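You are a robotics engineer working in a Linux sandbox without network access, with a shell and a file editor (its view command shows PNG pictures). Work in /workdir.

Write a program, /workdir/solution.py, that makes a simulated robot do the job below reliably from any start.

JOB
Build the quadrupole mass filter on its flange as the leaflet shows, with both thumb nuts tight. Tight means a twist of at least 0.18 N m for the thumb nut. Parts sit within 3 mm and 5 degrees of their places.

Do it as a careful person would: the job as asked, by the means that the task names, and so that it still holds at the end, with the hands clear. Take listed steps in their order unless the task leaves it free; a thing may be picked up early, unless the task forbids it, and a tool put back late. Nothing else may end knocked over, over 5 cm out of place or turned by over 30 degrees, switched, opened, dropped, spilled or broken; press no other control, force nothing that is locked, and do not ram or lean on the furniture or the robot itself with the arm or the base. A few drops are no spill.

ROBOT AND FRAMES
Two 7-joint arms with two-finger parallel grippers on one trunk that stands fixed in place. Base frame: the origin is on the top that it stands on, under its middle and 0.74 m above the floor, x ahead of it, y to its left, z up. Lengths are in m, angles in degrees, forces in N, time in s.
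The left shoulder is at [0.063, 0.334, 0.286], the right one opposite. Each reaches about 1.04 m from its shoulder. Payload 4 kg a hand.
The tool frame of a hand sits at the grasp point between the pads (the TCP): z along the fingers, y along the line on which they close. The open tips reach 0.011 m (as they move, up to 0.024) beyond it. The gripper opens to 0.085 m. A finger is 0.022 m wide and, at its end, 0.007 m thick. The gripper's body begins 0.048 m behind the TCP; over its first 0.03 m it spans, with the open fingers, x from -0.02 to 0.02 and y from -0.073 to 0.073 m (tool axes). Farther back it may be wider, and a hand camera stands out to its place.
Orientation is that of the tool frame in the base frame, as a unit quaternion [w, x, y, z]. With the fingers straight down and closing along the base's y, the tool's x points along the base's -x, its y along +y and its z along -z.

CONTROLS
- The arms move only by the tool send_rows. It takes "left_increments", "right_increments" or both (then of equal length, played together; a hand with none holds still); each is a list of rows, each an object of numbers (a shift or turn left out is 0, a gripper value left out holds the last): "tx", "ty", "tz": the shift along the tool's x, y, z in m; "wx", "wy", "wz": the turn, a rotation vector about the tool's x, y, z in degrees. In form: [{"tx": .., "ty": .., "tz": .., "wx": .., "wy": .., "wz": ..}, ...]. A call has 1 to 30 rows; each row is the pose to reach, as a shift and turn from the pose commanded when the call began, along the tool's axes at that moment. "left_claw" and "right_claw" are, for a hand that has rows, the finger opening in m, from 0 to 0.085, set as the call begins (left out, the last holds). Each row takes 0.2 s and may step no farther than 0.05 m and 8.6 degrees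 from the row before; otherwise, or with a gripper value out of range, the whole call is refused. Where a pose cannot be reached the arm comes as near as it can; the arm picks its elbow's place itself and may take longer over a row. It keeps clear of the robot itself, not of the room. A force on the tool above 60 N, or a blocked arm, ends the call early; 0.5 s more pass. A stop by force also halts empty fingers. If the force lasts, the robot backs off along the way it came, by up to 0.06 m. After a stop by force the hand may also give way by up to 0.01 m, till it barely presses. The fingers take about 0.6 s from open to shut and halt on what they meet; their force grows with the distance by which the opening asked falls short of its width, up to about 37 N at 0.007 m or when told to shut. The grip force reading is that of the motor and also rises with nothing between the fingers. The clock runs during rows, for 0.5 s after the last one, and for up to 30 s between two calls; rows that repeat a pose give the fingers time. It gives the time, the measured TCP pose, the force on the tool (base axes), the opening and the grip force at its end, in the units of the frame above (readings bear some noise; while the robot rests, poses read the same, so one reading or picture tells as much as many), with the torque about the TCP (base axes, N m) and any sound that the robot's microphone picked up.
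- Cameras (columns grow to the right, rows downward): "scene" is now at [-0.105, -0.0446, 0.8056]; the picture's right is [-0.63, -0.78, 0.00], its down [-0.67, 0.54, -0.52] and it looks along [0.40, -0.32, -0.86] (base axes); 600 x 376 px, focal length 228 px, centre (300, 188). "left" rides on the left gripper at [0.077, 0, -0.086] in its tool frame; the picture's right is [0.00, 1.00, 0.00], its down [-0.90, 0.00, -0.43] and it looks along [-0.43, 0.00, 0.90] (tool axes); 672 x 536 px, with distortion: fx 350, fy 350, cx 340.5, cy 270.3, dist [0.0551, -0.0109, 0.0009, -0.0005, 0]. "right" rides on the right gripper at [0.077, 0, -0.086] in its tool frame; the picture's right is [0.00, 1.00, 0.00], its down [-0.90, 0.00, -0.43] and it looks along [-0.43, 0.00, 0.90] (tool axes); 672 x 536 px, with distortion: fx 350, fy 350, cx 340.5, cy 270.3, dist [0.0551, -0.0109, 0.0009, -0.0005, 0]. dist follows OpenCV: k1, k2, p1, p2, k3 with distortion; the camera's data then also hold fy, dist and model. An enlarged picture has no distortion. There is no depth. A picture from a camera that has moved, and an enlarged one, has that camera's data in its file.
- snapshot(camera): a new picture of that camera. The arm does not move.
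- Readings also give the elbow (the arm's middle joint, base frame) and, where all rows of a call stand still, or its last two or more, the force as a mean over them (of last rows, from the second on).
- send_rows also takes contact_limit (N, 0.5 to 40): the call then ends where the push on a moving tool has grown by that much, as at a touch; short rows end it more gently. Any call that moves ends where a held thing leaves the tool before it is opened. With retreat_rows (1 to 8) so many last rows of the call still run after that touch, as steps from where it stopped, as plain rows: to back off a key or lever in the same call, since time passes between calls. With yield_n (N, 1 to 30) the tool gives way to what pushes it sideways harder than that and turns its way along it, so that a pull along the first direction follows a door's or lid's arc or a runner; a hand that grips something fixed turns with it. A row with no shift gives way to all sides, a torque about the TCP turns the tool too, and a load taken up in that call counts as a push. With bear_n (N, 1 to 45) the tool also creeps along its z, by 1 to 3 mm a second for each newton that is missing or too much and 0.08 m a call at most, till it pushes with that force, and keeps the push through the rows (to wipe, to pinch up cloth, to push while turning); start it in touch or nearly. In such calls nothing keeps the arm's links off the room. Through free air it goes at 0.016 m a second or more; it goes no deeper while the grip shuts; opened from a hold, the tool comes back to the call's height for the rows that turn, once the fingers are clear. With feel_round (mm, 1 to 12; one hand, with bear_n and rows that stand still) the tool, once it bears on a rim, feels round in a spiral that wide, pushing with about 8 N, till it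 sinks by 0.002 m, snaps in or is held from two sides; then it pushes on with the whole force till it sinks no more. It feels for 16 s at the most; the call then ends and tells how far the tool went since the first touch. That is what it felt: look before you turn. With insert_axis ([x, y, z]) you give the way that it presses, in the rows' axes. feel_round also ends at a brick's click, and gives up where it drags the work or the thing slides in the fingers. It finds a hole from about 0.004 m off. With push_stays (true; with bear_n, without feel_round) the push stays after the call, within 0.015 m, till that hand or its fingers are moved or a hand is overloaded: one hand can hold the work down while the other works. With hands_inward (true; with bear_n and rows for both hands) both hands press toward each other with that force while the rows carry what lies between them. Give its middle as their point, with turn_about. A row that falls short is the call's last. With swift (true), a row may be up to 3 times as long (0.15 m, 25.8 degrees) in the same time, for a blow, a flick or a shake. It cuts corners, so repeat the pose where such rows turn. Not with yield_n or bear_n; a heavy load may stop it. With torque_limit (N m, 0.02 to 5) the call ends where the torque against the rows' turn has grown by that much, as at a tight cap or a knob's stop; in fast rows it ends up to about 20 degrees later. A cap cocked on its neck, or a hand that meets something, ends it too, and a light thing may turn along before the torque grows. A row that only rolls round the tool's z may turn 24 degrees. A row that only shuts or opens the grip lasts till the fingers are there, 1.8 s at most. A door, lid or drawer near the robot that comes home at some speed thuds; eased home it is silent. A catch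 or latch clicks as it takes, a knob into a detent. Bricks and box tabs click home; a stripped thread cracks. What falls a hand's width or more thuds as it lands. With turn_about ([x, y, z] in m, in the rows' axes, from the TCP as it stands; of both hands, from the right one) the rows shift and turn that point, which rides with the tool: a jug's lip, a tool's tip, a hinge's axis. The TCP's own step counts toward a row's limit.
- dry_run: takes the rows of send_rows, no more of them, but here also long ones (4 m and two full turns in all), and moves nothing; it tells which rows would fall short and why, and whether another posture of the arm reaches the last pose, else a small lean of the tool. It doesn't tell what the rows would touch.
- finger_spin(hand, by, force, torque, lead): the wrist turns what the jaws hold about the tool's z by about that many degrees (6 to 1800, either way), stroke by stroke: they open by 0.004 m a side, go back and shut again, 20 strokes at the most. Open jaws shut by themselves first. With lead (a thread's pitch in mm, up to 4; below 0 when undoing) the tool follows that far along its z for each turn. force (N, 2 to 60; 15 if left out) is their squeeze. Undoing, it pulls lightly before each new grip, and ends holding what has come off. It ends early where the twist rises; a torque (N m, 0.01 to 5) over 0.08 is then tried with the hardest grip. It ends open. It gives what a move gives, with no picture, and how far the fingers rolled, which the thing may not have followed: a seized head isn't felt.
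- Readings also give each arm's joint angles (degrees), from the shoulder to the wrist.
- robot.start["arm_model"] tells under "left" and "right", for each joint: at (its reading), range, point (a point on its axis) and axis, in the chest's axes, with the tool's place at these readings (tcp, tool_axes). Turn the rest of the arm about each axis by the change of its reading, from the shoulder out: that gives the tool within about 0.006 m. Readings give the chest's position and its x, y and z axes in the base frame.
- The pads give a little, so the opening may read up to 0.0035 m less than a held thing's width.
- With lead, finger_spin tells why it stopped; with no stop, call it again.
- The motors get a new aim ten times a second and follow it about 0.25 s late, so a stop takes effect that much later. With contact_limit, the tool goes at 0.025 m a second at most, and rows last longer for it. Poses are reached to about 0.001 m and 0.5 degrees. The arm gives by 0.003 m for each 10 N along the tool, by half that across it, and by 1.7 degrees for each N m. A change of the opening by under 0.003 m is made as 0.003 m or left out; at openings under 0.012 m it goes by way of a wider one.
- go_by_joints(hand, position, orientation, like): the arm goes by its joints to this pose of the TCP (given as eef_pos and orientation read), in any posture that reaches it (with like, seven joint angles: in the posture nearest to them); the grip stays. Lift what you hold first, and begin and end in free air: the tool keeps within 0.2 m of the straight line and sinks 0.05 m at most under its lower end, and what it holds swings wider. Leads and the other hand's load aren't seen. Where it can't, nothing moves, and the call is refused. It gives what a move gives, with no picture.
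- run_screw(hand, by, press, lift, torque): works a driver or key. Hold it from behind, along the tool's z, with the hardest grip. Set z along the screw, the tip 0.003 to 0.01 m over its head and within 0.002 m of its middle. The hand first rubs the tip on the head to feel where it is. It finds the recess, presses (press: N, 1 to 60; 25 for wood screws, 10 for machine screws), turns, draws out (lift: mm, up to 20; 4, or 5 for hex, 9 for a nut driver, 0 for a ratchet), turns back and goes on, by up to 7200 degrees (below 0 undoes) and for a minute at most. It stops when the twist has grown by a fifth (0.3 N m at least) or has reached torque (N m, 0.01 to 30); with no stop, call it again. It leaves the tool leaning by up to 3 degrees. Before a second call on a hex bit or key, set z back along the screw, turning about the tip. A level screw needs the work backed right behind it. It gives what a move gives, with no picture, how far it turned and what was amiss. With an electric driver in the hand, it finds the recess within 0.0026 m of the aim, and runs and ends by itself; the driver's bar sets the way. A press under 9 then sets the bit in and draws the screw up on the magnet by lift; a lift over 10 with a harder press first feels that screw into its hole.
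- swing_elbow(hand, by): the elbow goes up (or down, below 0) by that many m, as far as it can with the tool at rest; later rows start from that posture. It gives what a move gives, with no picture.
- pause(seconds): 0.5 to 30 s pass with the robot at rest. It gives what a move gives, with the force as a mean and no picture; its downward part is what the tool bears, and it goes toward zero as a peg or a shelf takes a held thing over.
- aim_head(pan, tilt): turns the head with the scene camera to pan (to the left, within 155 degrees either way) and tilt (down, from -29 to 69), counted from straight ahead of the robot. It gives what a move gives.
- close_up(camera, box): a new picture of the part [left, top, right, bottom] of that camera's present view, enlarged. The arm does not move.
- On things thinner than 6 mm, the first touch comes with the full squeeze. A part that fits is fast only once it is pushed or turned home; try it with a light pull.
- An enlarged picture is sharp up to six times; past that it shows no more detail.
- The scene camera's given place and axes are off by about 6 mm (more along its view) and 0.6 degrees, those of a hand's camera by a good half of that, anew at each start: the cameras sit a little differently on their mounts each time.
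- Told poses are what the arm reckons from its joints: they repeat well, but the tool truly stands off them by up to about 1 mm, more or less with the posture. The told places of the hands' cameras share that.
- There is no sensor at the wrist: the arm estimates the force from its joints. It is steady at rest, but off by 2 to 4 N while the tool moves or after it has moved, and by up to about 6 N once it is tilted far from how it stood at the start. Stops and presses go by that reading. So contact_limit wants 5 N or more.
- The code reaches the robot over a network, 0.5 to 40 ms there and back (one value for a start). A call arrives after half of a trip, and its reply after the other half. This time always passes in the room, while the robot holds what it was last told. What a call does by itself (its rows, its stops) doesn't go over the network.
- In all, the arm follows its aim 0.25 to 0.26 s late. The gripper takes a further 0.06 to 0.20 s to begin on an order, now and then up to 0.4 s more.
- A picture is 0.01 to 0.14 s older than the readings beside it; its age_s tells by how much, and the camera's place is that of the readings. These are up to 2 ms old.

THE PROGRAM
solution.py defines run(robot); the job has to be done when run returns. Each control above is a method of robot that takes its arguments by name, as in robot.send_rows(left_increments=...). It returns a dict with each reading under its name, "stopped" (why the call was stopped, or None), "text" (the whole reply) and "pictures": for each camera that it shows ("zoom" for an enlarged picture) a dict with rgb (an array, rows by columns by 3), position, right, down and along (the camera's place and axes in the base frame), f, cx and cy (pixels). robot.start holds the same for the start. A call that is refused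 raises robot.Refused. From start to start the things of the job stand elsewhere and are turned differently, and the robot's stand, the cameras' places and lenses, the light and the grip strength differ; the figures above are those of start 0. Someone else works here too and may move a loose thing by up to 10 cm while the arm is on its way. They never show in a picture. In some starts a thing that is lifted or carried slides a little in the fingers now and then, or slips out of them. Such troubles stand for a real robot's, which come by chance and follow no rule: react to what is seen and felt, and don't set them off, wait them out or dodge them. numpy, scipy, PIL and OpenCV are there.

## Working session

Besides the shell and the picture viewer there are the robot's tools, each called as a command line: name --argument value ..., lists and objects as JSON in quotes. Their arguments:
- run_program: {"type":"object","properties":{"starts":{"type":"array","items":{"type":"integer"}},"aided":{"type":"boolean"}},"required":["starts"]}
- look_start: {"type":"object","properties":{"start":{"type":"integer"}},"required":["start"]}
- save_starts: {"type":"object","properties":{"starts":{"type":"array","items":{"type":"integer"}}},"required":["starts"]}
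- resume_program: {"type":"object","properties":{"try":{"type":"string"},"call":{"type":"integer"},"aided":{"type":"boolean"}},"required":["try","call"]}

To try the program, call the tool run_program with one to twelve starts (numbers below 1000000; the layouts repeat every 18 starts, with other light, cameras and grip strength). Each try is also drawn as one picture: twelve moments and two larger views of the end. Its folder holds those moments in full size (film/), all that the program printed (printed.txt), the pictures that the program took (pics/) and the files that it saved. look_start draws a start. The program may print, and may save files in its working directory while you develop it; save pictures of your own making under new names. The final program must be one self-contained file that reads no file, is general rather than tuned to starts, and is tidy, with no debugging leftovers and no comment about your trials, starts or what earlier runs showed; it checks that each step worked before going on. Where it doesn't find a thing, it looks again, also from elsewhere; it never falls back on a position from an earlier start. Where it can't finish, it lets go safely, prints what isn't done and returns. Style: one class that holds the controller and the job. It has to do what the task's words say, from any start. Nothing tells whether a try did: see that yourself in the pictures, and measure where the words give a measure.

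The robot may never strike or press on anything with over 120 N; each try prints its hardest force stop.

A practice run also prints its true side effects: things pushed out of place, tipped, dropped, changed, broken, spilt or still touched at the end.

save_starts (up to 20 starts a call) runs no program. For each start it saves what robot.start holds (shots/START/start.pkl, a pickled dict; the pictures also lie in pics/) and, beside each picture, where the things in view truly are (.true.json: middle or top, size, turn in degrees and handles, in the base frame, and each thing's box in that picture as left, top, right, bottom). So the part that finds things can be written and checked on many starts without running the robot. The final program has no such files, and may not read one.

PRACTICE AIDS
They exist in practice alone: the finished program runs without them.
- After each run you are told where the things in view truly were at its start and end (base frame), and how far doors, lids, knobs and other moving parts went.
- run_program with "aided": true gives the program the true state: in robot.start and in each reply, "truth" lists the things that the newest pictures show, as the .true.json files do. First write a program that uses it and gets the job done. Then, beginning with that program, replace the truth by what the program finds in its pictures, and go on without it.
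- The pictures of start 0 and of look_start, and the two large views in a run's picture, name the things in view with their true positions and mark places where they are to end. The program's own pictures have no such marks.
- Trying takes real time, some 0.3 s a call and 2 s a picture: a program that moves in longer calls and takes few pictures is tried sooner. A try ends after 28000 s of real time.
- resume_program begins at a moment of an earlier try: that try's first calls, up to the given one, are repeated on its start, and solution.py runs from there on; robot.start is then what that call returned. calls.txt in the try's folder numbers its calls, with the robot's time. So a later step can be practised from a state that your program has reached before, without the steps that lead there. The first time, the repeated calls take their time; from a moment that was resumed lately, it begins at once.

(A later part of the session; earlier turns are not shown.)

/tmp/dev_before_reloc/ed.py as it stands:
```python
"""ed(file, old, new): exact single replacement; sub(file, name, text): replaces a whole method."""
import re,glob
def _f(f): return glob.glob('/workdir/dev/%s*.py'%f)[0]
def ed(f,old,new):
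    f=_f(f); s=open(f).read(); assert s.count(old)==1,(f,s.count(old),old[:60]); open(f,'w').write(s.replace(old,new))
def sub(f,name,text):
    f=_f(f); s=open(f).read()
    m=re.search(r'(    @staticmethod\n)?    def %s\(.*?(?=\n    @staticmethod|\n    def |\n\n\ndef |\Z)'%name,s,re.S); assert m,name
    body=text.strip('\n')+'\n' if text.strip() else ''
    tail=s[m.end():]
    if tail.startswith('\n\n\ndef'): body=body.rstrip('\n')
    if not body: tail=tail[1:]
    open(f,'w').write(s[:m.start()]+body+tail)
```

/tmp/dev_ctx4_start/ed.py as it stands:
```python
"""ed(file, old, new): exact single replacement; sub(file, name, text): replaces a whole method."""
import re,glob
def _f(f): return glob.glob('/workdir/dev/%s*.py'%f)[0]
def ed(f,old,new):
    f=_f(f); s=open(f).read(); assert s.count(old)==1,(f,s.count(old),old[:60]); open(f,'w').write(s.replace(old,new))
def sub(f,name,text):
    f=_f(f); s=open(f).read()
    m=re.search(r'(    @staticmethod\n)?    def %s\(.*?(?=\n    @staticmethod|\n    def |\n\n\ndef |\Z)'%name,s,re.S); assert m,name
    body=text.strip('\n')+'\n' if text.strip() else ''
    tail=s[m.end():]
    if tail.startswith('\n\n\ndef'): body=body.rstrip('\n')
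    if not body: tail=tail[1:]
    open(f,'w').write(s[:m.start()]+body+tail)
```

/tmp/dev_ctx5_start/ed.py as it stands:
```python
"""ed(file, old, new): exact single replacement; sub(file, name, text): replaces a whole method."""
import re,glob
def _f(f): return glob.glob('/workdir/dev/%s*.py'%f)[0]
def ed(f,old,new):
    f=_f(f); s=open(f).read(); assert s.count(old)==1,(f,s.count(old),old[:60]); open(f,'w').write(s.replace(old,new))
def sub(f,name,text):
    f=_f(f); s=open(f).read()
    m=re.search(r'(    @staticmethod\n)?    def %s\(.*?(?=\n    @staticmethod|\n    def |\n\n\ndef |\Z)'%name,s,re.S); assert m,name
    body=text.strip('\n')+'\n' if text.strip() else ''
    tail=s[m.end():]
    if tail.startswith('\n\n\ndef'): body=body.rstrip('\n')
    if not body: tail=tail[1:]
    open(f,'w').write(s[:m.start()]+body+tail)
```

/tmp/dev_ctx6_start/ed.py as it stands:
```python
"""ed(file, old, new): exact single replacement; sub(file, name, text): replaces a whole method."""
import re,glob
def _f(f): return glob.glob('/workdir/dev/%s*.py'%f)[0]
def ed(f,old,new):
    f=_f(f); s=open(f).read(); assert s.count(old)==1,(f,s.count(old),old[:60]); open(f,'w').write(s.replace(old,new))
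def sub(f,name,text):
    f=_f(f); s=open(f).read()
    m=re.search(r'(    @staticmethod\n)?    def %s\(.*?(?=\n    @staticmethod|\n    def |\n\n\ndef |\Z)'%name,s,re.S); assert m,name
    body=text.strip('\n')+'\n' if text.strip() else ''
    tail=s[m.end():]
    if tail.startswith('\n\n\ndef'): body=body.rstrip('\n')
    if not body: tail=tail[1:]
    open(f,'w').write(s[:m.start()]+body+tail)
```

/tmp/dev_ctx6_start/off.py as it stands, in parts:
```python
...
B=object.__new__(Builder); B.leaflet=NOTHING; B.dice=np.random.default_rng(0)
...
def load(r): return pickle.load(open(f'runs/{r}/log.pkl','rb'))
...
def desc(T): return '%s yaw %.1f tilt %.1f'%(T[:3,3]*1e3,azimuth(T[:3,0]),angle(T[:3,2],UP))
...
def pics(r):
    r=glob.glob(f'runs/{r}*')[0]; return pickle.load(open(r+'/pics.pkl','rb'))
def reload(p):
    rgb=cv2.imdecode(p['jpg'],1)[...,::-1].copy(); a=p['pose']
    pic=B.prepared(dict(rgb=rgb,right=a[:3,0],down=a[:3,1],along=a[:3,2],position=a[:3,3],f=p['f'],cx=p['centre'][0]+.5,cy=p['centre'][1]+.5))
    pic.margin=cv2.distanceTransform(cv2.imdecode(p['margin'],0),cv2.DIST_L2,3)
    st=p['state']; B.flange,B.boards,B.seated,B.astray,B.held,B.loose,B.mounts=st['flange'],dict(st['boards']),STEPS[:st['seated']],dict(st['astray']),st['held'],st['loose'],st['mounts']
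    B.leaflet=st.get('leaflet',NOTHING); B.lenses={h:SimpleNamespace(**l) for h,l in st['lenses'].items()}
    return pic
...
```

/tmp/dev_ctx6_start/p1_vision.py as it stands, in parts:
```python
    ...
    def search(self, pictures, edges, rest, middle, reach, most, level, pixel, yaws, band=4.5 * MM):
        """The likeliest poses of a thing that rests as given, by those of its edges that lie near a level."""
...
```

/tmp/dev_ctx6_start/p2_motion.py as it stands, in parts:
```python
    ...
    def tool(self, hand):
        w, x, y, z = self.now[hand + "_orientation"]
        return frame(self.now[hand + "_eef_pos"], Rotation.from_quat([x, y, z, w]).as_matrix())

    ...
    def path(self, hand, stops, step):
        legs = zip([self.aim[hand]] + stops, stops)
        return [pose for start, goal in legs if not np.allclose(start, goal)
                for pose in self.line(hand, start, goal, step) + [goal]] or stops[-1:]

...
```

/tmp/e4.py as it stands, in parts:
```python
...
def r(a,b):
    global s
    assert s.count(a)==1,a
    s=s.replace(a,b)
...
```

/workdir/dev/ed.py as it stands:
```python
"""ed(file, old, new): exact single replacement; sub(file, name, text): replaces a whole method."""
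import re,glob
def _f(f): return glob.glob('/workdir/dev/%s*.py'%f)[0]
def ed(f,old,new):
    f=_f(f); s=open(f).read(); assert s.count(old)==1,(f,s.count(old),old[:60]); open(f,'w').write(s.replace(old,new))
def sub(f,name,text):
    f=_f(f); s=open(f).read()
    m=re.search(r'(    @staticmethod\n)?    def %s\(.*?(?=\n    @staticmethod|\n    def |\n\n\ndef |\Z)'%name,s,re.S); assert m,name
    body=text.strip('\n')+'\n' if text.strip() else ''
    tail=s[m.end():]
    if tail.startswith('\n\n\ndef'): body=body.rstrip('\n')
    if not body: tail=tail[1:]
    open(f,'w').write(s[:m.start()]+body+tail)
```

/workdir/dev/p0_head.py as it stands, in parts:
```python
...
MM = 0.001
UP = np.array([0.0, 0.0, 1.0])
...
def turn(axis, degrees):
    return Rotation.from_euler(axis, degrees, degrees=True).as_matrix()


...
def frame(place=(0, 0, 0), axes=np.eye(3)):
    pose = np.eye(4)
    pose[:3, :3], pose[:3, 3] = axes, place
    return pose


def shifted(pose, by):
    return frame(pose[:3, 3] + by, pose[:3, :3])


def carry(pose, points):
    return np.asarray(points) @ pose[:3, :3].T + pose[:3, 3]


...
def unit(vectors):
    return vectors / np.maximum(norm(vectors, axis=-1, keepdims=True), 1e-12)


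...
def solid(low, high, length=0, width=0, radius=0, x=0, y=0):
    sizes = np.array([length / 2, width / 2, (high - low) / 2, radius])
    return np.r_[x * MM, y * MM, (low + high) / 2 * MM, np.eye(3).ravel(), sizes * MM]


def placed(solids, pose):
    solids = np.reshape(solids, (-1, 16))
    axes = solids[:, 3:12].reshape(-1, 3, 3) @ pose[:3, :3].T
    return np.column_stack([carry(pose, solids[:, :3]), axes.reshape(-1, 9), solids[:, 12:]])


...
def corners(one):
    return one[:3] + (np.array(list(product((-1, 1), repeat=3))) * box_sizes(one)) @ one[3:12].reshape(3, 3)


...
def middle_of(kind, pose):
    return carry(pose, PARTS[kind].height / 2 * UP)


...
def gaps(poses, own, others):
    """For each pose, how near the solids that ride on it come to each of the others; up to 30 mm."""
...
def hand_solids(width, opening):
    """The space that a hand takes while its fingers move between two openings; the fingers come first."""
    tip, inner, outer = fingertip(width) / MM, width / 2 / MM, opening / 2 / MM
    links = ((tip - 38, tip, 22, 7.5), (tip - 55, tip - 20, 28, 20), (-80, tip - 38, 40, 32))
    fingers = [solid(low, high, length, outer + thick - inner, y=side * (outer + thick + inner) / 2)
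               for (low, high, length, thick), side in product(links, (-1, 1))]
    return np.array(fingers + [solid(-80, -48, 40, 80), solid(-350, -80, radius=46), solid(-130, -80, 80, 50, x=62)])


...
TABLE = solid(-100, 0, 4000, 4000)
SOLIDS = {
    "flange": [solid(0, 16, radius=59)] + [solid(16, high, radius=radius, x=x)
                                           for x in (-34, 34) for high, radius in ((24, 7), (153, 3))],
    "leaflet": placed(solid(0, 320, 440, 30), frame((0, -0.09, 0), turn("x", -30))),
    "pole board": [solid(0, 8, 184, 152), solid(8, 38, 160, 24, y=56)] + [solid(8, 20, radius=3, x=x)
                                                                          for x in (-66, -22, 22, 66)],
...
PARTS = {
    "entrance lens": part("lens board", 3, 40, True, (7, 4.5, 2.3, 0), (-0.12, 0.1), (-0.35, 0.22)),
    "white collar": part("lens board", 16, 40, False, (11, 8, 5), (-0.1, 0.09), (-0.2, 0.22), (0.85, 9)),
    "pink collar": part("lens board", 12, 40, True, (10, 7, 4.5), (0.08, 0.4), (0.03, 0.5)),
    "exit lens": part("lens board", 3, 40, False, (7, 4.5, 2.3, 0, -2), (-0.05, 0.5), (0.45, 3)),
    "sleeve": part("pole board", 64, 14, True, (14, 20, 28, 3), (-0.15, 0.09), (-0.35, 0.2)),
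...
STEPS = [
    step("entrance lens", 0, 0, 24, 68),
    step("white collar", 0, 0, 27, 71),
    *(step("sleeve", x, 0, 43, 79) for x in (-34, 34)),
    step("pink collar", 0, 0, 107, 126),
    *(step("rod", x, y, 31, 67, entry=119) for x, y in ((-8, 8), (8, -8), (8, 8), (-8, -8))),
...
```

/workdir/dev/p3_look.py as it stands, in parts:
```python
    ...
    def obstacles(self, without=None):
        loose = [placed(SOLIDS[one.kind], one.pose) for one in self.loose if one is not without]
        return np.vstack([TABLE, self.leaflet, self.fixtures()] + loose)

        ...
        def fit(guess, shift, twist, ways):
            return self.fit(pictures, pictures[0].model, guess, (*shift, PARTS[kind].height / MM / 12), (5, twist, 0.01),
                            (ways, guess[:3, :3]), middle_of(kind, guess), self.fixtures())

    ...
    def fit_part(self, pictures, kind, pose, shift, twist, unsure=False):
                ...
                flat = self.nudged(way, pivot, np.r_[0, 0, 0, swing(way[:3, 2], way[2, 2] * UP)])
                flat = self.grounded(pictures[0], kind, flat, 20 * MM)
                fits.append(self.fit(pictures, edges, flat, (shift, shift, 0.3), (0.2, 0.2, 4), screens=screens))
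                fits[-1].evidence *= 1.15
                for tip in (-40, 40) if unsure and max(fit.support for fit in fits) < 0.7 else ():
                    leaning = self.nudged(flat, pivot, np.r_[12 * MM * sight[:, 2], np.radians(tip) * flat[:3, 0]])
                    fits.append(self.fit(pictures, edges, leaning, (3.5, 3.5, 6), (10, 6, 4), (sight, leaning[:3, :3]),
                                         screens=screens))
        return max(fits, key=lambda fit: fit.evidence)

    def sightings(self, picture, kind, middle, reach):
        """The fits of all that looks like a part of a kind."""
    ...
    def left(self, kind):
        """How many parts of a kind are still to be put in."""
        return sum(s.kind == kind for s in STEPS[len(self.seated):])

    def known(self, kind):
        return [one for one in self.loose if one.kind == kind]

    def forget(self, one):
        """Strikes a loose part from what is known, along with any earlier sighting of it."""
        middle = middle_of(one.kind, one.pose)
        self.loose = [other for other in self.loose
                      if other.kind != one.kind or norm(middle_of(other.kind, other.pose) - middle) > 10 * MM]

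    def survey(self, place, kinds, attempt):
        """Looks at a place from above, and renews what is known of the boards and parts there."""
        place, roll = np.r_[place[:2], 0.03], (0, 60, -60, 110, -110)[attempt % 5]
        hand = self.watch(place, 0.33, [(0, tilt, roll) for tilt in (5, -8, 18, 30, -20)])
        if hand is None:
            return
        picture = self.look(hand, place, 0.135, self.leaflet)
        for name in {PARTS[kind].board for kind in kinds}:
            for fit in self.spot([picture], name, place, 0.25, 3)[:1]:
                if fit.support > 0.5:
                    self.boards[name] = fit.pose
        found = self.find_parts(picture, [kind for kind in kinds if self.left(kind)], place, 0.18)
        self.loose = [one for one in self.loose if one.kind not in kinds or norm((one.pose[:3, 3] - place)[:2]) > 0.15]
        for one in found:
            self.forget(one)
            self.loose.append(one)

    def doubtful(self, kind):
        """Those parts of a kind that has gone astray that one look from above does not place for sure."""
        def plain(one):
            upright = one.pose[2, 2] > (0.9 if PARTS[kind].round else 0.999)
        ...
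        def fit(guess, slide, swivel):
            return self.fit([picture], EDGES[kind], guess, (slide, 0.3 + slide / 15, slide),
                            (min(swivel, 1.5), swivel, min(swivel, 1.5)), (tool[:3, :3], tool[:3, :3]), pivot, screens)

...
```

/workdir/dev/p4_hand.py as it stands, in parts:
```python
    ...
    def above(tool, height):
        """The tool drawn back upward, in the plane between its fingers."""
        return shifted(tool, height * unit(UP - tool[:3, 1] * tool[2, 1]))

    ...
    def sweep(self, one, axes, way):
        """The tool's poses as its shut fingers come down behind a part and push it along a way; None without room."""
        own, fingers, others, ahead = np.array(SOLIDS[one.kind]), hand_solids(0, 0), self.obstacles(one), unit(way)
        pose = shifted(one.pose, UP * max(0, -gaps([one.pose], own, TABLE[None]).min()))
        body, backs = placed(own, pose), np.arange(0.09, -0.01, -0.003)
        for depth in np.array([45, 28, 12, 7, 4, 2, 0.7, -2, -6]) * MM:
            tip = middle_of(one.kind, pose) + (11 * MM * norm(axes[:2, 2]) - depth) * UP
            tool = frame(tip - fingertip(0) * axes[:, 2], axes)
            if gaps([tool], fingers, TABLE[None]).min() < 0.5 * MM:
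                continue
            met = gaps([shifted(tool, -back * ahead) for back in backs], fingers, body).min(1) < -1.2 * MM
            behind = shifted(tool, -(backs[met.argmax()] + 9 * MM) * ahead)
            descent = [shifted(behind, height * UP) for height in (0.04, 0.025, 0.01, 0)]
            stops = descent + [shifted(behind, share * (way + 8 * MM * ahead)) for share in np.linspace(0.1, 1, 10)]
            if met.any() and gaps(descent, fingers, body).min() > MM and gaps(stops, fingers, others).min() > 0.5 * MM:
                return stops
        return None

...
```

```bash
cd /workdir; for s in 112 113 114 117; do echo == $s; grep -v 'measure_fl\|in_reach' runs/035_start$s/dev.txt | grep -v 'slipped\|SOUND\|let_go\|CHAOS\|attempts 1\|survey\| take w\|check_grip\|calibrate\|leaflet\|prepare' | awk '/NO WAY|MISS|RAISE|push|JUGGLE|DETOUR/{if(p)print p; p=""; print; next}{p=$0}' | cut -c1-170; done | head -70
```

```text
== 112
 315.9 #224 examine pic33 [  87.9 -183.1   15.3] -> [  87.9 -183.1   15.2] az5 t7.2 s0.90 ERR [-0.1 -0.1  0.2] tt7 (0.4s)
 321.5 #227 approach DETOUR left entrance lens [  88.1 -182.7   13.2] y1.8 t7.4 lean 0 hold [-33.    0.    0.7] open 52 pic34 sup 0.90 0.90 0.90 0.30 0.30 0.30 ERR [ 0.2 
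 337.8 #242 set_down {'white collar': array([ 276. , -140.2,  188. ]), 'pink collar': array([ 251.8, -148.9,  186.1]), 'exit lens': array([  44.1, -146.8,  138.7]), 'entr
 353.1 #249 approach NO WAY (2.0s)
 366.3 #255 push [ 292.3 -309.4   -1.9] -> [ 254.  -277.3   -1.9] (0.5s)
 392.9 #264 approach left entrance lens [ 262.  -286.1   -0.2] y31.9 t0.0 lean 0 hold [0.  0.  0.7] open 52 pic40 sup 0.75 0.77 ERR [-1.   0.9 -0.7] tt0 (0.8s)
 405.3 #274 JUGGLE entrance lens OK attempts 3
 420.6 #280 approach NO WAY (1.9s)
 432.8 #286 push [ 262.4 -279.1   -1.8] -> [ 312.4 -279.1   -1.8] (0.5s)
 443.1 #292 approach NO WAY (1.3s)
 455.8 #298 push [ 307.1 -278.    -1.8] -> [ 257.1 -278.    -1.8] (0.3s)
 480.9 #307 approach left entrance lens [ 271.9 -279.8   -0.2] y35.3 t0.1 lean 0 hold [0.  0.  0.7] open 52 pic47 sup 0.62 0.76 ERR [-0.1  1.2 -0.7] tt0 (0.7s)
 493.1 #317 JUGGLE entrance lens OK attempts 3
 505.2 #323 examine pic49 [  43.1 -141.7   17.1] -> [  43.1 -141.7   17.2] az-115 t179.4 s0.71 ERR [-0.9  0.3 -4.8] tt0 (1.0s)
 512.0 #326 approach DETOUR left exit lens [  43.7 -140.9   19.4] y3.4 t179.6 lean -132 hold [ 0. -0. -0.] open 52 pic50 sup 0.54 0.54 0.54 0.05 0.05 0.05 ERR [-0.4  1.1 
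 522.5 #342 play MISS left stopped in row 12 (left hand): the force on the to off [ 0.1 -0.2 32.9] F [-1.8, -1.7, 0.0] J [94.7, 70.8, -45.7, 82.3, 72.1, 98.3, 14.8] (0.0s
 541.5 #353 approach left exit lens [  43.6 -140.    15.2] y3.4 t0.2 lean 0 hold [ 0.  0. -4.] open 52 pic54 sup 0.72 0.72 0.72 0.31 0.31 0.31 ERR [-0.4  1.1 -1.3] tt0 (0
 555.4 #363 JUGGLE exit lens OK attempts 2
== 113
 151.4 #105 approach left exit lens [  41.6 -128.2   15.8] y172.5 t0.2 lean 0 hold [ 0.  0. -4.] open 52 pic20 sup 0.71 0.71 0.71 0.26 0.26 0.26 ERR [ 0.6 -0.2 -0.7] tt0 
 164.8 #115 JUGGLE exit lens OK attempts 2
 235.3 #158 approach left entrance lens [  83.3 -132.5   16.4] y163.3 t2.2 lean 0 hold [0.  0.  0.7] open 52 pic28 sup 0.72 0.72 0.72 0.21 0.21 0.21 ERR [ 0.3 -0.4 -0.1] 
 248.1 #168 JUGGLE entrance lens OK attempts 2
 460.3 #316 approach left exit lens [ 335.2 -148.1   17.8] y5.6 t13.7 lean 12 hold [-33.   0.  -4.] open 52 pic48 sup 0.63 0.63 0.63 0.05 0.05 0.05 ERR [0.4 0.  0.2] tt14
 463.6 #318 play MISS left stopped in row 7 (left hand): the force on the too off [-0.2  0.4  5.8] F [-0.6, 0.7, 2.4] J [70.9, 47.2, 12.6, 90.4, -13.2, 40.9, 122.5] (0.0s
 463.6 #318 RAISE in take RuntimeError('the fingers met something on their way to the exit lens')
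 488.8 #328 approach left exit lens [ 335.  -148.4   17.7] y5.6 t13.7 lean -12 hold [33.  0. -4.] open 52 pic51 sup 0.70 0.70 0.70 0.18 0.18 0.18 ERR [ 0.2 -0.4  0.1] tt1
 492.2 #330 play MISS left stopped in row 6 (left hand): the force on the too off [ 0.1 -0.4  5.9] F [-1.8, 0.6, 2.8] J [90.7, 55.3, 48.8, 91.2, -49.9, 53.7, -30.0] (0.0s
 492.2 #330 RAISE in take RuntimeError('the fingers met something on their way to the exit lens')
 511.3 #337 examine pic53 [ 334.8 -148.7   16.2] -> [ 334.3 -148.6   19.6] az174 t13.7 s0.79 ERR [-0.1 -0.5  0.5] tt14 (0.7s)
 532.4 #346 push [ 334.3 -148.6   19.6] -> [ 317.2 -101.6   19.6] (1.8s)
 568.4 #358 approach left exit lens [ 331.7 -147.    17.3] y8.6 t13.9 lean 24 hold [33.   0.  -1.5] open 52 pic58 sup 0.79 0.79 0.79 0.05 0.05 0.05 ERR [-0.2  0.  -0.3] t
 582.9 #368 JUGGLE exit lens OK attempts 4
== 114
  86.4 #59 play MISS left  off [-0.8  0.2 -8.6] F [-0.4, 0.4, -1.5] J [46.9, 66.5, 30.9, 3.9, -40.9, 112.5, -96.7] (0.0s)
== 117
 361.5 #247 examine pic41 [ 178.4 -155.1   13.7] -> [ 178.4 -155.1   14.9] az-177 t14.6 s0.65 ERR [-0.1 -1.2 -0.1] tt12 (1.2s)
 361.5 #247 approach NO WAY (0.5s)
 373.0 #253 push [ 178.4 -155.1   14.9] -> [ 187.  -204.4   14.9] (0.3s)
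 389.2 #259 examine pic43 [ 184.3 -205.6   14.9] -> [ 184.2 -205.3   14.4] az-175 t16.2 s0.78 ERR [-0.3 -0.4 -0.7] tt15 (0.7s)
 389.2 #259 approach NO WAY (0.6s)
 400.1 #265 push [ 184.2 -205.3   14.4] -> [ 184.2 -155.3   14.4] (0.3s)
 431.1 #277 examine pic47 [ 176.3 -153.3   14.4] -> [ 176.2 -153.4   14.5] az-175 t16.5 s0.65 ERR [-0.4 -0.4  0.5] tt14 (1.2s)
 431.1 #277 approach NO WAY (0.6s)
 444.6 #284 push [ 176.2 -153.4   14.5] -> [ 191.8 -242.    14.5] (0.2s)
 495.4 #302 approach left exit lens [ 179.7 -246.    10.5] y91.3 t13.6 lean 24 hold [-12.    0.    0.7] open 52 pic53 sup 0.86 0.86 0.86 0.25 0.25 0.25 ERR [ 0.1 -0.6 -0.
 509.5 #312 JUGGLE exit lens OK attempts 4
```

```bash
cd /workdir; cat > /tmp/e1.py <<'EOF'
import sys; sys.path.insert(0,'/workdir/dev')
from ed import *
ed('p3','''        return max(fits, key=lambda fit: fit.evidence)

    def sightings''','''        best = max(fits, key=lambda fit: fit.evidence)
        sunk = max(0, -gaps([best.pose], np.array(SOLIDS[kind]), TABLE[None]).min())
        sight = middle_of(kind, best.pose) - pictures[0].pose[:3, 3]
        best.pose = shifted(best.pose, sight * sunk / sight[2])
        return best

    def sightings''')
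ed('p4','''        own, fingers, others, ahead = np.array(SOLIDS[one.kind]), hand_solids(0, 0), self.obstacles(one), unit(way)
        pose = shifted(one.pose, UP * max(0, -gaps([one.pose], own, TABLE[None]).min()))
        body, backs = placed(own, pose), np.arange(0.09, -0.01, -0.003)
''','''        fingers, body, others = hand_solids(0, 0), placed(SOLIDS[one.kind], one.pose), self.obstacles(one)
        ahead, backs = unit(way), np.arange(0.09, -0.01, -0.003)
''')
ed('p4','tip = middle_of(one.kind, pose) +','tip = middle_of(one.kind, one.pose) +')
EOF
python3 /tmp/e1.py; f() { grep -v 'measure_fl\|in_reach' runs/$1/dev.txt | awk -v a=$2 -v b=$3 '$1+0>=a && $1+0<=b' | grep -v 'slipped\|SOUND\|let_go\|survey' | cut -c1-215; }; f 034_start109 236 700 | head -24; echo; f 034_start105 595 1000 | head -26
```

```text
 236.2 #164 CHAOS drop sleeve [ 671.3 -193.3  179.8] y-135.1 t0.1
 274.5 #177 examine pic38 [ 718.  -122.9   30.3] ->  (0.3s)
 277.0 #180 examine pic39 [630.7 -35.7  26.2] ->  (1.4s)
 280.1 #183 examine pic40 [ 582.8 -209.3    7.2] -> [ 582.8 -209.3    7.1] az-142 t90.2 s0.68 ERR [-0.2 -0.3  0.1] tt90 (1.2s)
 284.1 #186 approach right sleeve [ 607.3 -189.5    7. ] y38.1 t89.9 lean 72 hold [ 0.  0. 36.] open 26 pic41 sup 0.69 0.69 0.69 ERR [-0.8 -0.3  0. ] tt90 (0.8s)
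 286.7 #188 play MISS right stopped in row 4 (right hand): the force on the to off [ 1.1  0.2 20.6] F [0.0, 0.4, -1.0] J [10.2, 60.3, -15.8, 60.4, 19.4, 78.3, 11.2] (0.0s)
 286.7 #188 RAISE in take RuntimeError('the fingers met something on their way to the sleeve')
 318.4 #198 examine pic44 [ 680.3 -107.1    7.2] ->  (1.5s)
 321.4 #201 examine pic45 [ 510.  -179.    51.3] ->  (1.3s)
 325.3 #204 examine pic46 [ 583.  -209.6    8.7] -> [ 582.8 -209.6    7.2] az-142 t90.3 s0.66 ERR [-0.2 -0.6  0.2] tt90 (1.3s)
 362.7 #213 examine pic49 [ 519.7 -182.5   49.7] ->  (1.5s)
 367.8 #216 examine pic50 [ 582.3 -208.7    7. ] -> [ 582.3 -208.7    7.1] az-142 t90.1 s0.66 ERR [-0.7  0.3  0.1] tt90 (1.4s)
 378.2 #218 play MISS right  off [4.  1.4 1.5] F [5.3, 1.0, 1.3] J [-1.6, 37.6, -12.7, 104.8, -4.0, 22.8, 34.0] (0.0s)
 378.2 #219 approach right sleeve [ 607.8 -189.5    7.6] y-141.9 t90.5 lean -72 hold [ 0.  0. 36.] open 18 pic51 sup 0.65 0.65 0.65 ERR [-0.4 -0.2  0.3] tt90 (7.3s)
 380.7 #221 play MISS right stopped in row 3 (right hand): the force on the to off [ 0.4  2.6 24.7] F [0.1, 0.8, -1.2] J [-0.1, 40.2, -11.4, 106.8, -3.7, 17.7, 33.2] (0.0s)
 380.7 #221 RAISE in take RuntimeError('the fingers met something on their way to the sleeve')
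 409.9 #229 examine pic53 [ 496.5 -207.9   57.3] -> [ 496.1 -208.6   50.1] az-5 t90.7 s0.44 ERR [-86.9   0.4  43.1] tt90 (1.5s)
 412.7 #232 examine pic54 [ 582.9 -209.     9.4] -> [ 582.7 -209.3    7. ] az-142 t90.0 s0.64 ERR [-0.3 -0.3  0. ] tt90 (1.4s)
 446.4 #241 examine pic57 [ 496.5 -209.6   45. ] ->  (0.8s)
 448.5 #244 examine pic58 [ 582.8 -209.7    7. ] -> [ 582.9 -209.5    8.1] az-142 t91.9 s0.61 ERR [-0.1 -0.5  1.1] tt90 (0.7s)
 454.0 #247 play MISS right stopped in row 11 (right hand): the force on the t off [-0.2  0.   4.5] F [-1.1, -1.1, -0.7] J [24.2, 48.9, 19.3, 87.1, -19.4, 47.5, 2.3] (0.0s)
 457.7 #248 play MISS right  off [  0.2   3.6 -13.7] F [-3.1, 3.7, 5.9] J [18.4, 51.7, 18.2, 83.4, -19.4, 48.0, 6.5] (0.0s)
 458.9 #249 play MISS right  off [-0.4 -3.2 -3.8] F [-1.8, 0.7, 0.2] J [18.7, 49.2, 19.0, 82.9, -18.2, 50.9, 5.8] (0.0s)
 458.9 #249 drag [ 582.9 -209.5    8.1] -> [ 607.9 -252.8   15.1] (0.2s)

 595.4 #380 CHAOS drop rod [ 497.2 -162.8  180.2] y-164.6 t0.4
 610.1 #396 inspect rod None pic108 sup 0.01 0.02 0.05 0.05 0.03 0.02  (4.6s)
 626.9 #402 examine pic110 [ 467.8 -170.6   31.3] -> [ 464.7 -170.5   29.6] az180 t60.9 s0.77 ERR [0.7 0.5 1.6] tt61 (1.0s)
 649.0 #408 approach left rod [ 508.4 -170.9    5.2] y-0.3 t60.9 lean 72 hold [ 0.  0. 68.] open 24 pic111 sup 0.29 0.29 0.29 ERR [0.7 0.5 1.6] tt61 (10.4s)
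 653.5 #411 take w 11.6 (0.0s)
 655.7 #412 RAISE in carry_to_flange RuntimeError('the rod cannot be brought to the flange')
 672.3 #427 inspect rod None pic117 sup 0.12 0.12 0.14 0.15 0.17 0.21  (5.1s)
 688.9 #435 examine pic119 [ 519.8 -191.1    6. ] -> [ 519.8 -191.     6.1] az-132 t90.1 s0.79 ERR [-0.2  0.   0.1] tt90 (1.3s)
 707.9 #444 examine pic122 [ 522.  -190.6    6.1] -> [ 521.9 -190.6    6.1] az-132 t89.9 s0.84 ERR [1.9 0.4 0.1] tt90 (1.1s)
 718.1 #448 approach right rod [ 555.  -153.6    6.1] y-132.0 t90.1 lean 72 hold [ 0.  0. 87.] open 24 pic123 sup 0.53 0.53 0.53 ERR [1.5 0.3 0. ] tt90 (3.8s)
 719.5 #449 play MISS right  off [ 3.3 -0.8  2.7] F [7.7, 2.4, 5.2] J [15.1, 34.5, 14.0, 120.1, -58.6, 24.2, -82.9] (0.0s)
 720.6 #450 play MISS right stopped in row 3 (right hand): the force on the to off [ 3.2 -1.8 21.4] F [0.0, -0.4, -1.2] J [15.1, 35.5, 14.1, 119.8, -58.8, 24.1, -82.8] (0.0s)
 720.6 #450 RAISE in take RuntimeError('the fingers met something on their way to the rod')
 733.9 #463 inspect rod None pic129 sup 0.00 0.03 0.03 0.03 0.00 0.09  (4.6s)
 749.0 #469 examine pic131 [ 521.4 -189.7    6.1] -> [ 521.3 -189.7    6.5] az-132 t89.4 s0.84 ERR [1.3 1.3 0.5] tt90 (1.3s)
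 769.7 #478 examine pic134 [ 521.4 -189.8    6.1] -> [ 521.3 -189.9    6.4] az-132 t89.5 s0.82 ERR [1.3 1.1 0.4] tt90 (0.9s)
 779.5 #482 approach right rod [ 554.9 -153.4    6. ] y47.4 t89.9 lean 60 hold [ 0.  0. 87.] open 24 pic135 sup 0.52 0.52 0.52 ERR [1.5 0.3 0.1] tt90 (3.3s)
 781.0 #483 play MISS right  off [ 2.9 -4.   2.9] F [5.5, -8.2, 9.7] J [1.0, 36.1, 6.3, 128.2, -96.1, 27.7, -36.3] (0.0s)
 782.1 #484 play MISS right stopped in row 3 (right hand): the force on the to off [ 2.4 -3.8 23.7] F [0.8, -0.9, -1.1] J [0.7, 36.8, 6.1, 128.1, -96.3, 27.8, -36.1] (0.0s)
 782.1 #484 RAISE in take RuntimeError('the fingers met something on their way to the rod')
 795.3 #497 inspect rod None pic141 sup 0.00 0.07 0.03 0.03 0.00 0.15  (4.1s)
 810.9 #503 examine pic143 [ 521.7 -190.1    6.1] -> [ 521.7 -190.1    6.3] az-132 t89.6 s0.84 ERR [1.7 0.9 0.3] tt90 (0.9s)
 831.0 #512 examine pic146 [ 522.2 -190.1    6.1] -> [ 522.1 -190.2    6.1] az-132 t90.1 s0.78 ERR [2.1 0.8 0.1] tt90 (1.0s)
 844.2 #518 examine pic148 [ 521.8 -190.1    6. ] -> [ 521.7 -190.1    6.1] az-132 t89.9 s0.81 ERR [1.7 0.9 0.1] tt90 (1.2s)
 850.4 #521 play MISS right stopped in row 10 (right hand): the force on the t off [-0.7 -0.4  5.7] F [-0.1, -1.6, 2.0] J [16.4, 43.2, -0.4, 98.5, 0.5, 38.4, 27.7] (0.0s)
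 854.1 #522 play MISS right  off [4.2 2.8 0.1] F [1.6, 1.8, 9.5] J [3.9, 40.5, -2.0, 105.6, 2.1, 33.6, 37.7] (0.0s)
```

```bash
cd /workdir; cat > /tmp/t11.py <<'EOF'
exec(open('/workdir/dev/off.py').read())
for run,n,off in (('034_start109',41,20.6),('034_start109',51,24.7),('034_start105',123,21.4),('034_start105',135,23.7)):
    P=pics(run); p=P[n]; reload(p); tool=shifted(p['tool'],-(50-off)*MM*UP); own=hand_solids(.014,.026); ob=B.obstacles()
    print(run,n,'tool',desc(tool),'x axis',tool[:3,0],'loose',[(o.kind[:3],(middle_of(o.kind,o.pose)*1e3).astype(int).tolist()) for o in B.loose if o.pose[0,3]>.4])
    for i,o in enumerate(own):
        g=gaps([tool],o[None],ob)[0]; j=g.argmin()
        if g[j]<.03 and i>=4: print('   own',i,'gap %.1f'%(g[j]*1e3),'to',ob[j,:3]*1e3,ob[j,12:]*1e3)
    print('   cam',carry(tool,(.077,0,-.086))*1e3)
EOF
python3 /tmp/t11.py; ls runs/034_start109/film | head -20
```

```text
034_start109 41 tool [ 591.4 -202.    50.9] yaw 38.6 tilt 161.9 x axis [ 0.74  0.59 -0.31] loose [('nut', [698, -244, 16]), ('nut', [780, -243, 16]), ('spa', [815, -235, 16]), ('spa', [770, -200, 16]), ('sle', [805, -191, 40]), ('rod', [804, -135, 58]), ('rod', [759, -136, 58]), ('sle', [582, -209, 7])]
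   cam [ 669.64 -139.83  108.68]
034_start109 51 tool [ 577.2 -214.5   56.4] yaw 38.0 tilt 162.0 x axis [0.75 0.59 0.31] loose [('nut', [780, -244, 16]), ('spa', [815, -235, 16]), ('spa', [770, -201, 16]), ('sle', [804, -192, 40]), ('rod', [803, -135, 58]), ('rod', [716, -136, 58]), ('rod', [759, -136, 58]), ('nut', [697, -244, 16]), ('sle', [582, -208, 7])]
   own 4 gap 9.5 to [ 516.06 -189.61   84.21] [ 0.   0.  68.5  3. ]
   own 6 gap 14.5 to [ 516.06 -189.61   84.21] [ 0.   0.  68.5  3. ]
   own 7 gap 8.8 to [ 516.06 -189.61   84.21] [ 0.   0.  68.5  3. ]
   cam [ 614.24 -186.05  161.96]
034_start105 123 tool [ 492.8 -223.9   50.1] yaw -132.0 tilt 162.1 x axis [-0.64 -0.71 -0.31] loose [('rod', [671, -130, 58]), ('rod', [715, -128, 58]), ('nut', [578, -230, 17]), ('nut', [694, -238, 17]), ('spa', [647, -256, 17]), ('spa', [634, -205, 17]), ('rod', [583, -135, 59]), ('rod', [521, -190, 6])]
   own 5 gap 14.5 to [ 379.56 -190.16  113.01] [46. 20.  6.  0.]
   own 6 gap 19.5 to [ 379.56 -190.16  113.01] [46. 20.  6.  0.]
   own 7 gap 13.7 to [ 379.56 -190.16  113.01] [46. 20.  6.  0.]
   cam [ 426.38 -298.21  108.32]
034_start105 135 tool [ 488.4 -226.7   51.6] yaw -131.8 tilt 150.5 x axis [-0.58 -0.65 -0.49] loose [('nut', [695, -237, 15]), ('rod', [671, -130, 57]), ('rod', [714, -128, 57]), ('nut', [578, -229, 15]), ('spa', [648, -256, 15]), ('spa', [634, -204, 15]), ('rod', [583, -134, 58]), ('rod', [521, -189, 6])]
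   own 5 gap 12.3 to [ 380.46 -189.51  113.2 ] [46. 20.  6.  0.]
   own 6 gap 17.3 to [ 380.46 -189.51  113.2 ] [46. 20.  6.  0.]
   own 7 gap 11.7 to [ 380.46 -189.51  113.2 ] [46. 20.  6.  0.]
   cam [ 415.19 -307.93   88.58]
00_0s.png
01_50s.png
02_112s.png
03_183s.png
04_306s.png
05_477s.png
06_774s.png
07_957s.png
08_1182s.png
09_1461s.png
10_1904s.png
11_2264s.png
```

```bash
cd /workdir; cat > /tmp/e1.py <<'EOF'
import sys; sys.path.insert(0,'/workdir/dev')
from ed import *
ed('p0_head','''    return np.array(fingers + [solid(-80, -48, 40, 80), solid(-350, -80, radius=46), solid(-130, -80, 80, 50, x=62)])
''','''    body = [solid(-80, -48, 40, 80), solid(-350, -80, radius=46), solid(-130, -76, 82, 50, x=62)]
    knuckle = frame(np.array([0, 56 + outer / 7, -64 - outer / 2]) * MM, turn("x", 39 - 1.08 * outer))
    outer_links = [placed(solid(-7, 54, 28, 14), frame(axes=turn("z", side)) @ knuckle) for side in (0, 180)]
    return np.vstack(fingers + body + outer_links)
''')
ed('p3','''        self.loose = [one for one in self.loose if one.kind not in kinds or norm((one.pose[:3, 3] - place)[:2]) > 0.15]
        for one in found:
            self.forget(one)
            self.loose.append(one)
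''','''        for one in found:
            self.forget(one)
        unseen, self.loose = self.loose, self.loose + found
        for one in unseen:
            if norm((one.pose[:3, 3] - place)[:2]) < 0.15 and len(self.known(one.kind)) > self.left(one.kind):
                self.forget(one)
''')
ed('p3','''        """Looks at a place from above, and renews what is known of the boards and parts there."""''',
'''        """Looks at a place from above, and renews what is known of the boards and parts there.

        A part that no longer shows is kept in mind until all of its kind have been seen elsewhere.
        """''')
EOF
python3 /tmp/e1.py; python3 /tmp/t11.py | grep -v 'loose\|cam'; cat > /tmp/t12.py <<'EOF'
exec(open('/workdir/dev/off.py').read())
import re
for o in (0,.026,.085): print(o,[ (corners(s)[:,1].max()*1e3).round(1) for s in hand_solids(o,o)], corners(hand_solids(o,o)[-1])[:4]*1e3)
res=[]
for run in sorted(glob.glob('runs/028*')):
    P=pickle.load(open(run+'/pics.pkl','rb')); L=open(run+'/dev.txt').read().split('\n')
    for k,l in enumerate(L):
        m=re.search(r'approach (left|right) (.*?) \[.*open (\d+) pic(\d+)',l)
        if not m: continue
        p=P[int(m[4])]; st=p['state']; B.flange,B.boards,B.seated,B.loose,B.leaflet=st['flange'],st['boards'],STEPS[:st['seated']],st['loose'],st['leaflet']
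        tool=B.above(p['tool'],-.05); own=hand_solids(PARTS[m[2]].width,int(m[3])*MM)
        res.append((gaps([tool],own[8:9],B.obstacles()).min()*1e3,gaps([tool],own[9:],B.obstacles()).min()*1e3,run[-2:],m[2],'MISS' in L[k+1]))
print(len(res)); print(sorted(res,key=lambda r:r[1])[:8]); print(sorted(res)[:5])
EOF
python3 /tmp/t12.py | sed 's/np.float64//g'
```

```text
   own 4 gap 9.5 to [ 516.06 -189.61   84.21] [ 0.   0.  68.5  3. ]
   own 6 gap 14.5 to [ 516.06 -189.61   84.21] [ 0.   0.  68.5  3. ]
   own 7 gap 8.8 to [ 516.06 -189.61   84.21] [ 0.   0.  68.5  3. ]
   own 10 gap -7.6 to [ 516.06 -189.61   84.21] [ 0.   0.  68.5  3. ]
   own 5 gap 14.5 to [ 379.56 -190.16  113.01] [46. 20.  6.  0.]
   own 6 gap 19.5 to [ 379.56 -190.16  113.01] [46. 20.  6.  0.]
   own 7 gap 13.7 to [ 379.56 -190.16  113.01] [46. 20.  6.  0.]
   own 9 gap -6.6 to [ 379.56 -190.16  113.01] [46. 20.  6.  0.]
   own 5 gap 12.3 to [ 380.46 -189.51  113.2 ] [46. 20.  6.  0.]
   own 6 gap 17.3 to [ 380.46 -189.51  113.2 ] [46. 20.  6.  0.]
   own 7 gap 11.7 to [ 380.46 -189.51  113.2 ] [46. 20.  6.  0.]
   own 9 gap -8.6 to [ 380.46 -189.51  113.2 ] [46. 20.  6.  0.]
0 [(0.0), (7.5), (0.0), (20.0), (0.0), (32.0), (40.0), (46.0), (25.0), (65.8), (-16.6)] [[ 14.   -54.97 -73.85]
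 [ 14.   -16.58 -26.44]
 [ 14.   -65.85 -65.03]
 [ 14.   -27.46 -17.63]]
0.026 [(-13.0), (20.5), (-13.0), (33.0), (-13.0), (45.0), (40.0), (46.0), (25.0), (67.2), (-28.7)] [[ 14.   -54.46 -79.8 ]
 [ 14.   -28.72 -24.5 ]
 [ 14.   -67.16 -73.89]
 [ 14.   -41.42 -18.59]]
0.085 [(-42.5), (50.0), (-42.5), (62.5), (-42.5), (74.5), (40.0), (46.0), (25.0), (75.5), (-54.3)] [[ 14.   -54.28 -91.36]
 [ 14.   -61.61 -30.8 ]
 [ 14.   -68.18 -93.04]
 [ 14.   -75.51 -32.48]]
161
[((9.982971095147796), (6.27393071678016), '34', 'rod', False), ((30.0), (11.486325191166626), '36', 'sleeve', False), ((30.0), (12.717150723736435), '32', 'sleeve', False), ((30.0), (13.840360880455309), '35', 'sleeve', False), ((30.0), (13.8607176389121), '38', 'sleeve', False), ((30.0), (14.98643983070513), '35', 'sleeve', False), ((30.0), (15.206032543247126), '40', 'sleeve', False), ((30.0), (15.210526795107333), '41', 'sleeve', False)]
[((9.982971095147796), (6.27393071678016), '34', 'rod', False), ((30.0), (11.486325191166626), '36', 'sleeve', False), ((30.0), (12.717150723736435), '32', 'sleeve', False), ((30.0), (13.840360880455309), '35', 'sleeve', False), ((30.0), (13.8607176389121), '38', 'sleeve', False)]
```

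```bash
cd /workdir && cat dev/build.sh && dev/build.sh dev && wc -l solution.py && df -h /workdir | tail -1 && ls runs | tail -5
```

```text
#!/bin/sh
cd /workdir
cat dev/p0_head.py dev/p0_init.py dev/p1_*.py dev/p2_*.py dev/p3_*.py dev/p4_*.py dev/p5_*.py > solution.py
[ "$1" = final ] || cat dev/tail.py >> solution.py
[ -n "$2" ] && cat "$2" >> solution.py
python3 -m py_compile solution.py && wc -l solution.py; rm -rf __pycache__
1681 solution.py
1681 solution.py
/dev/vda        252G  5.0G   77G   7% /
035_start113
035_start114
035_start115
035_start116
035_start117
```

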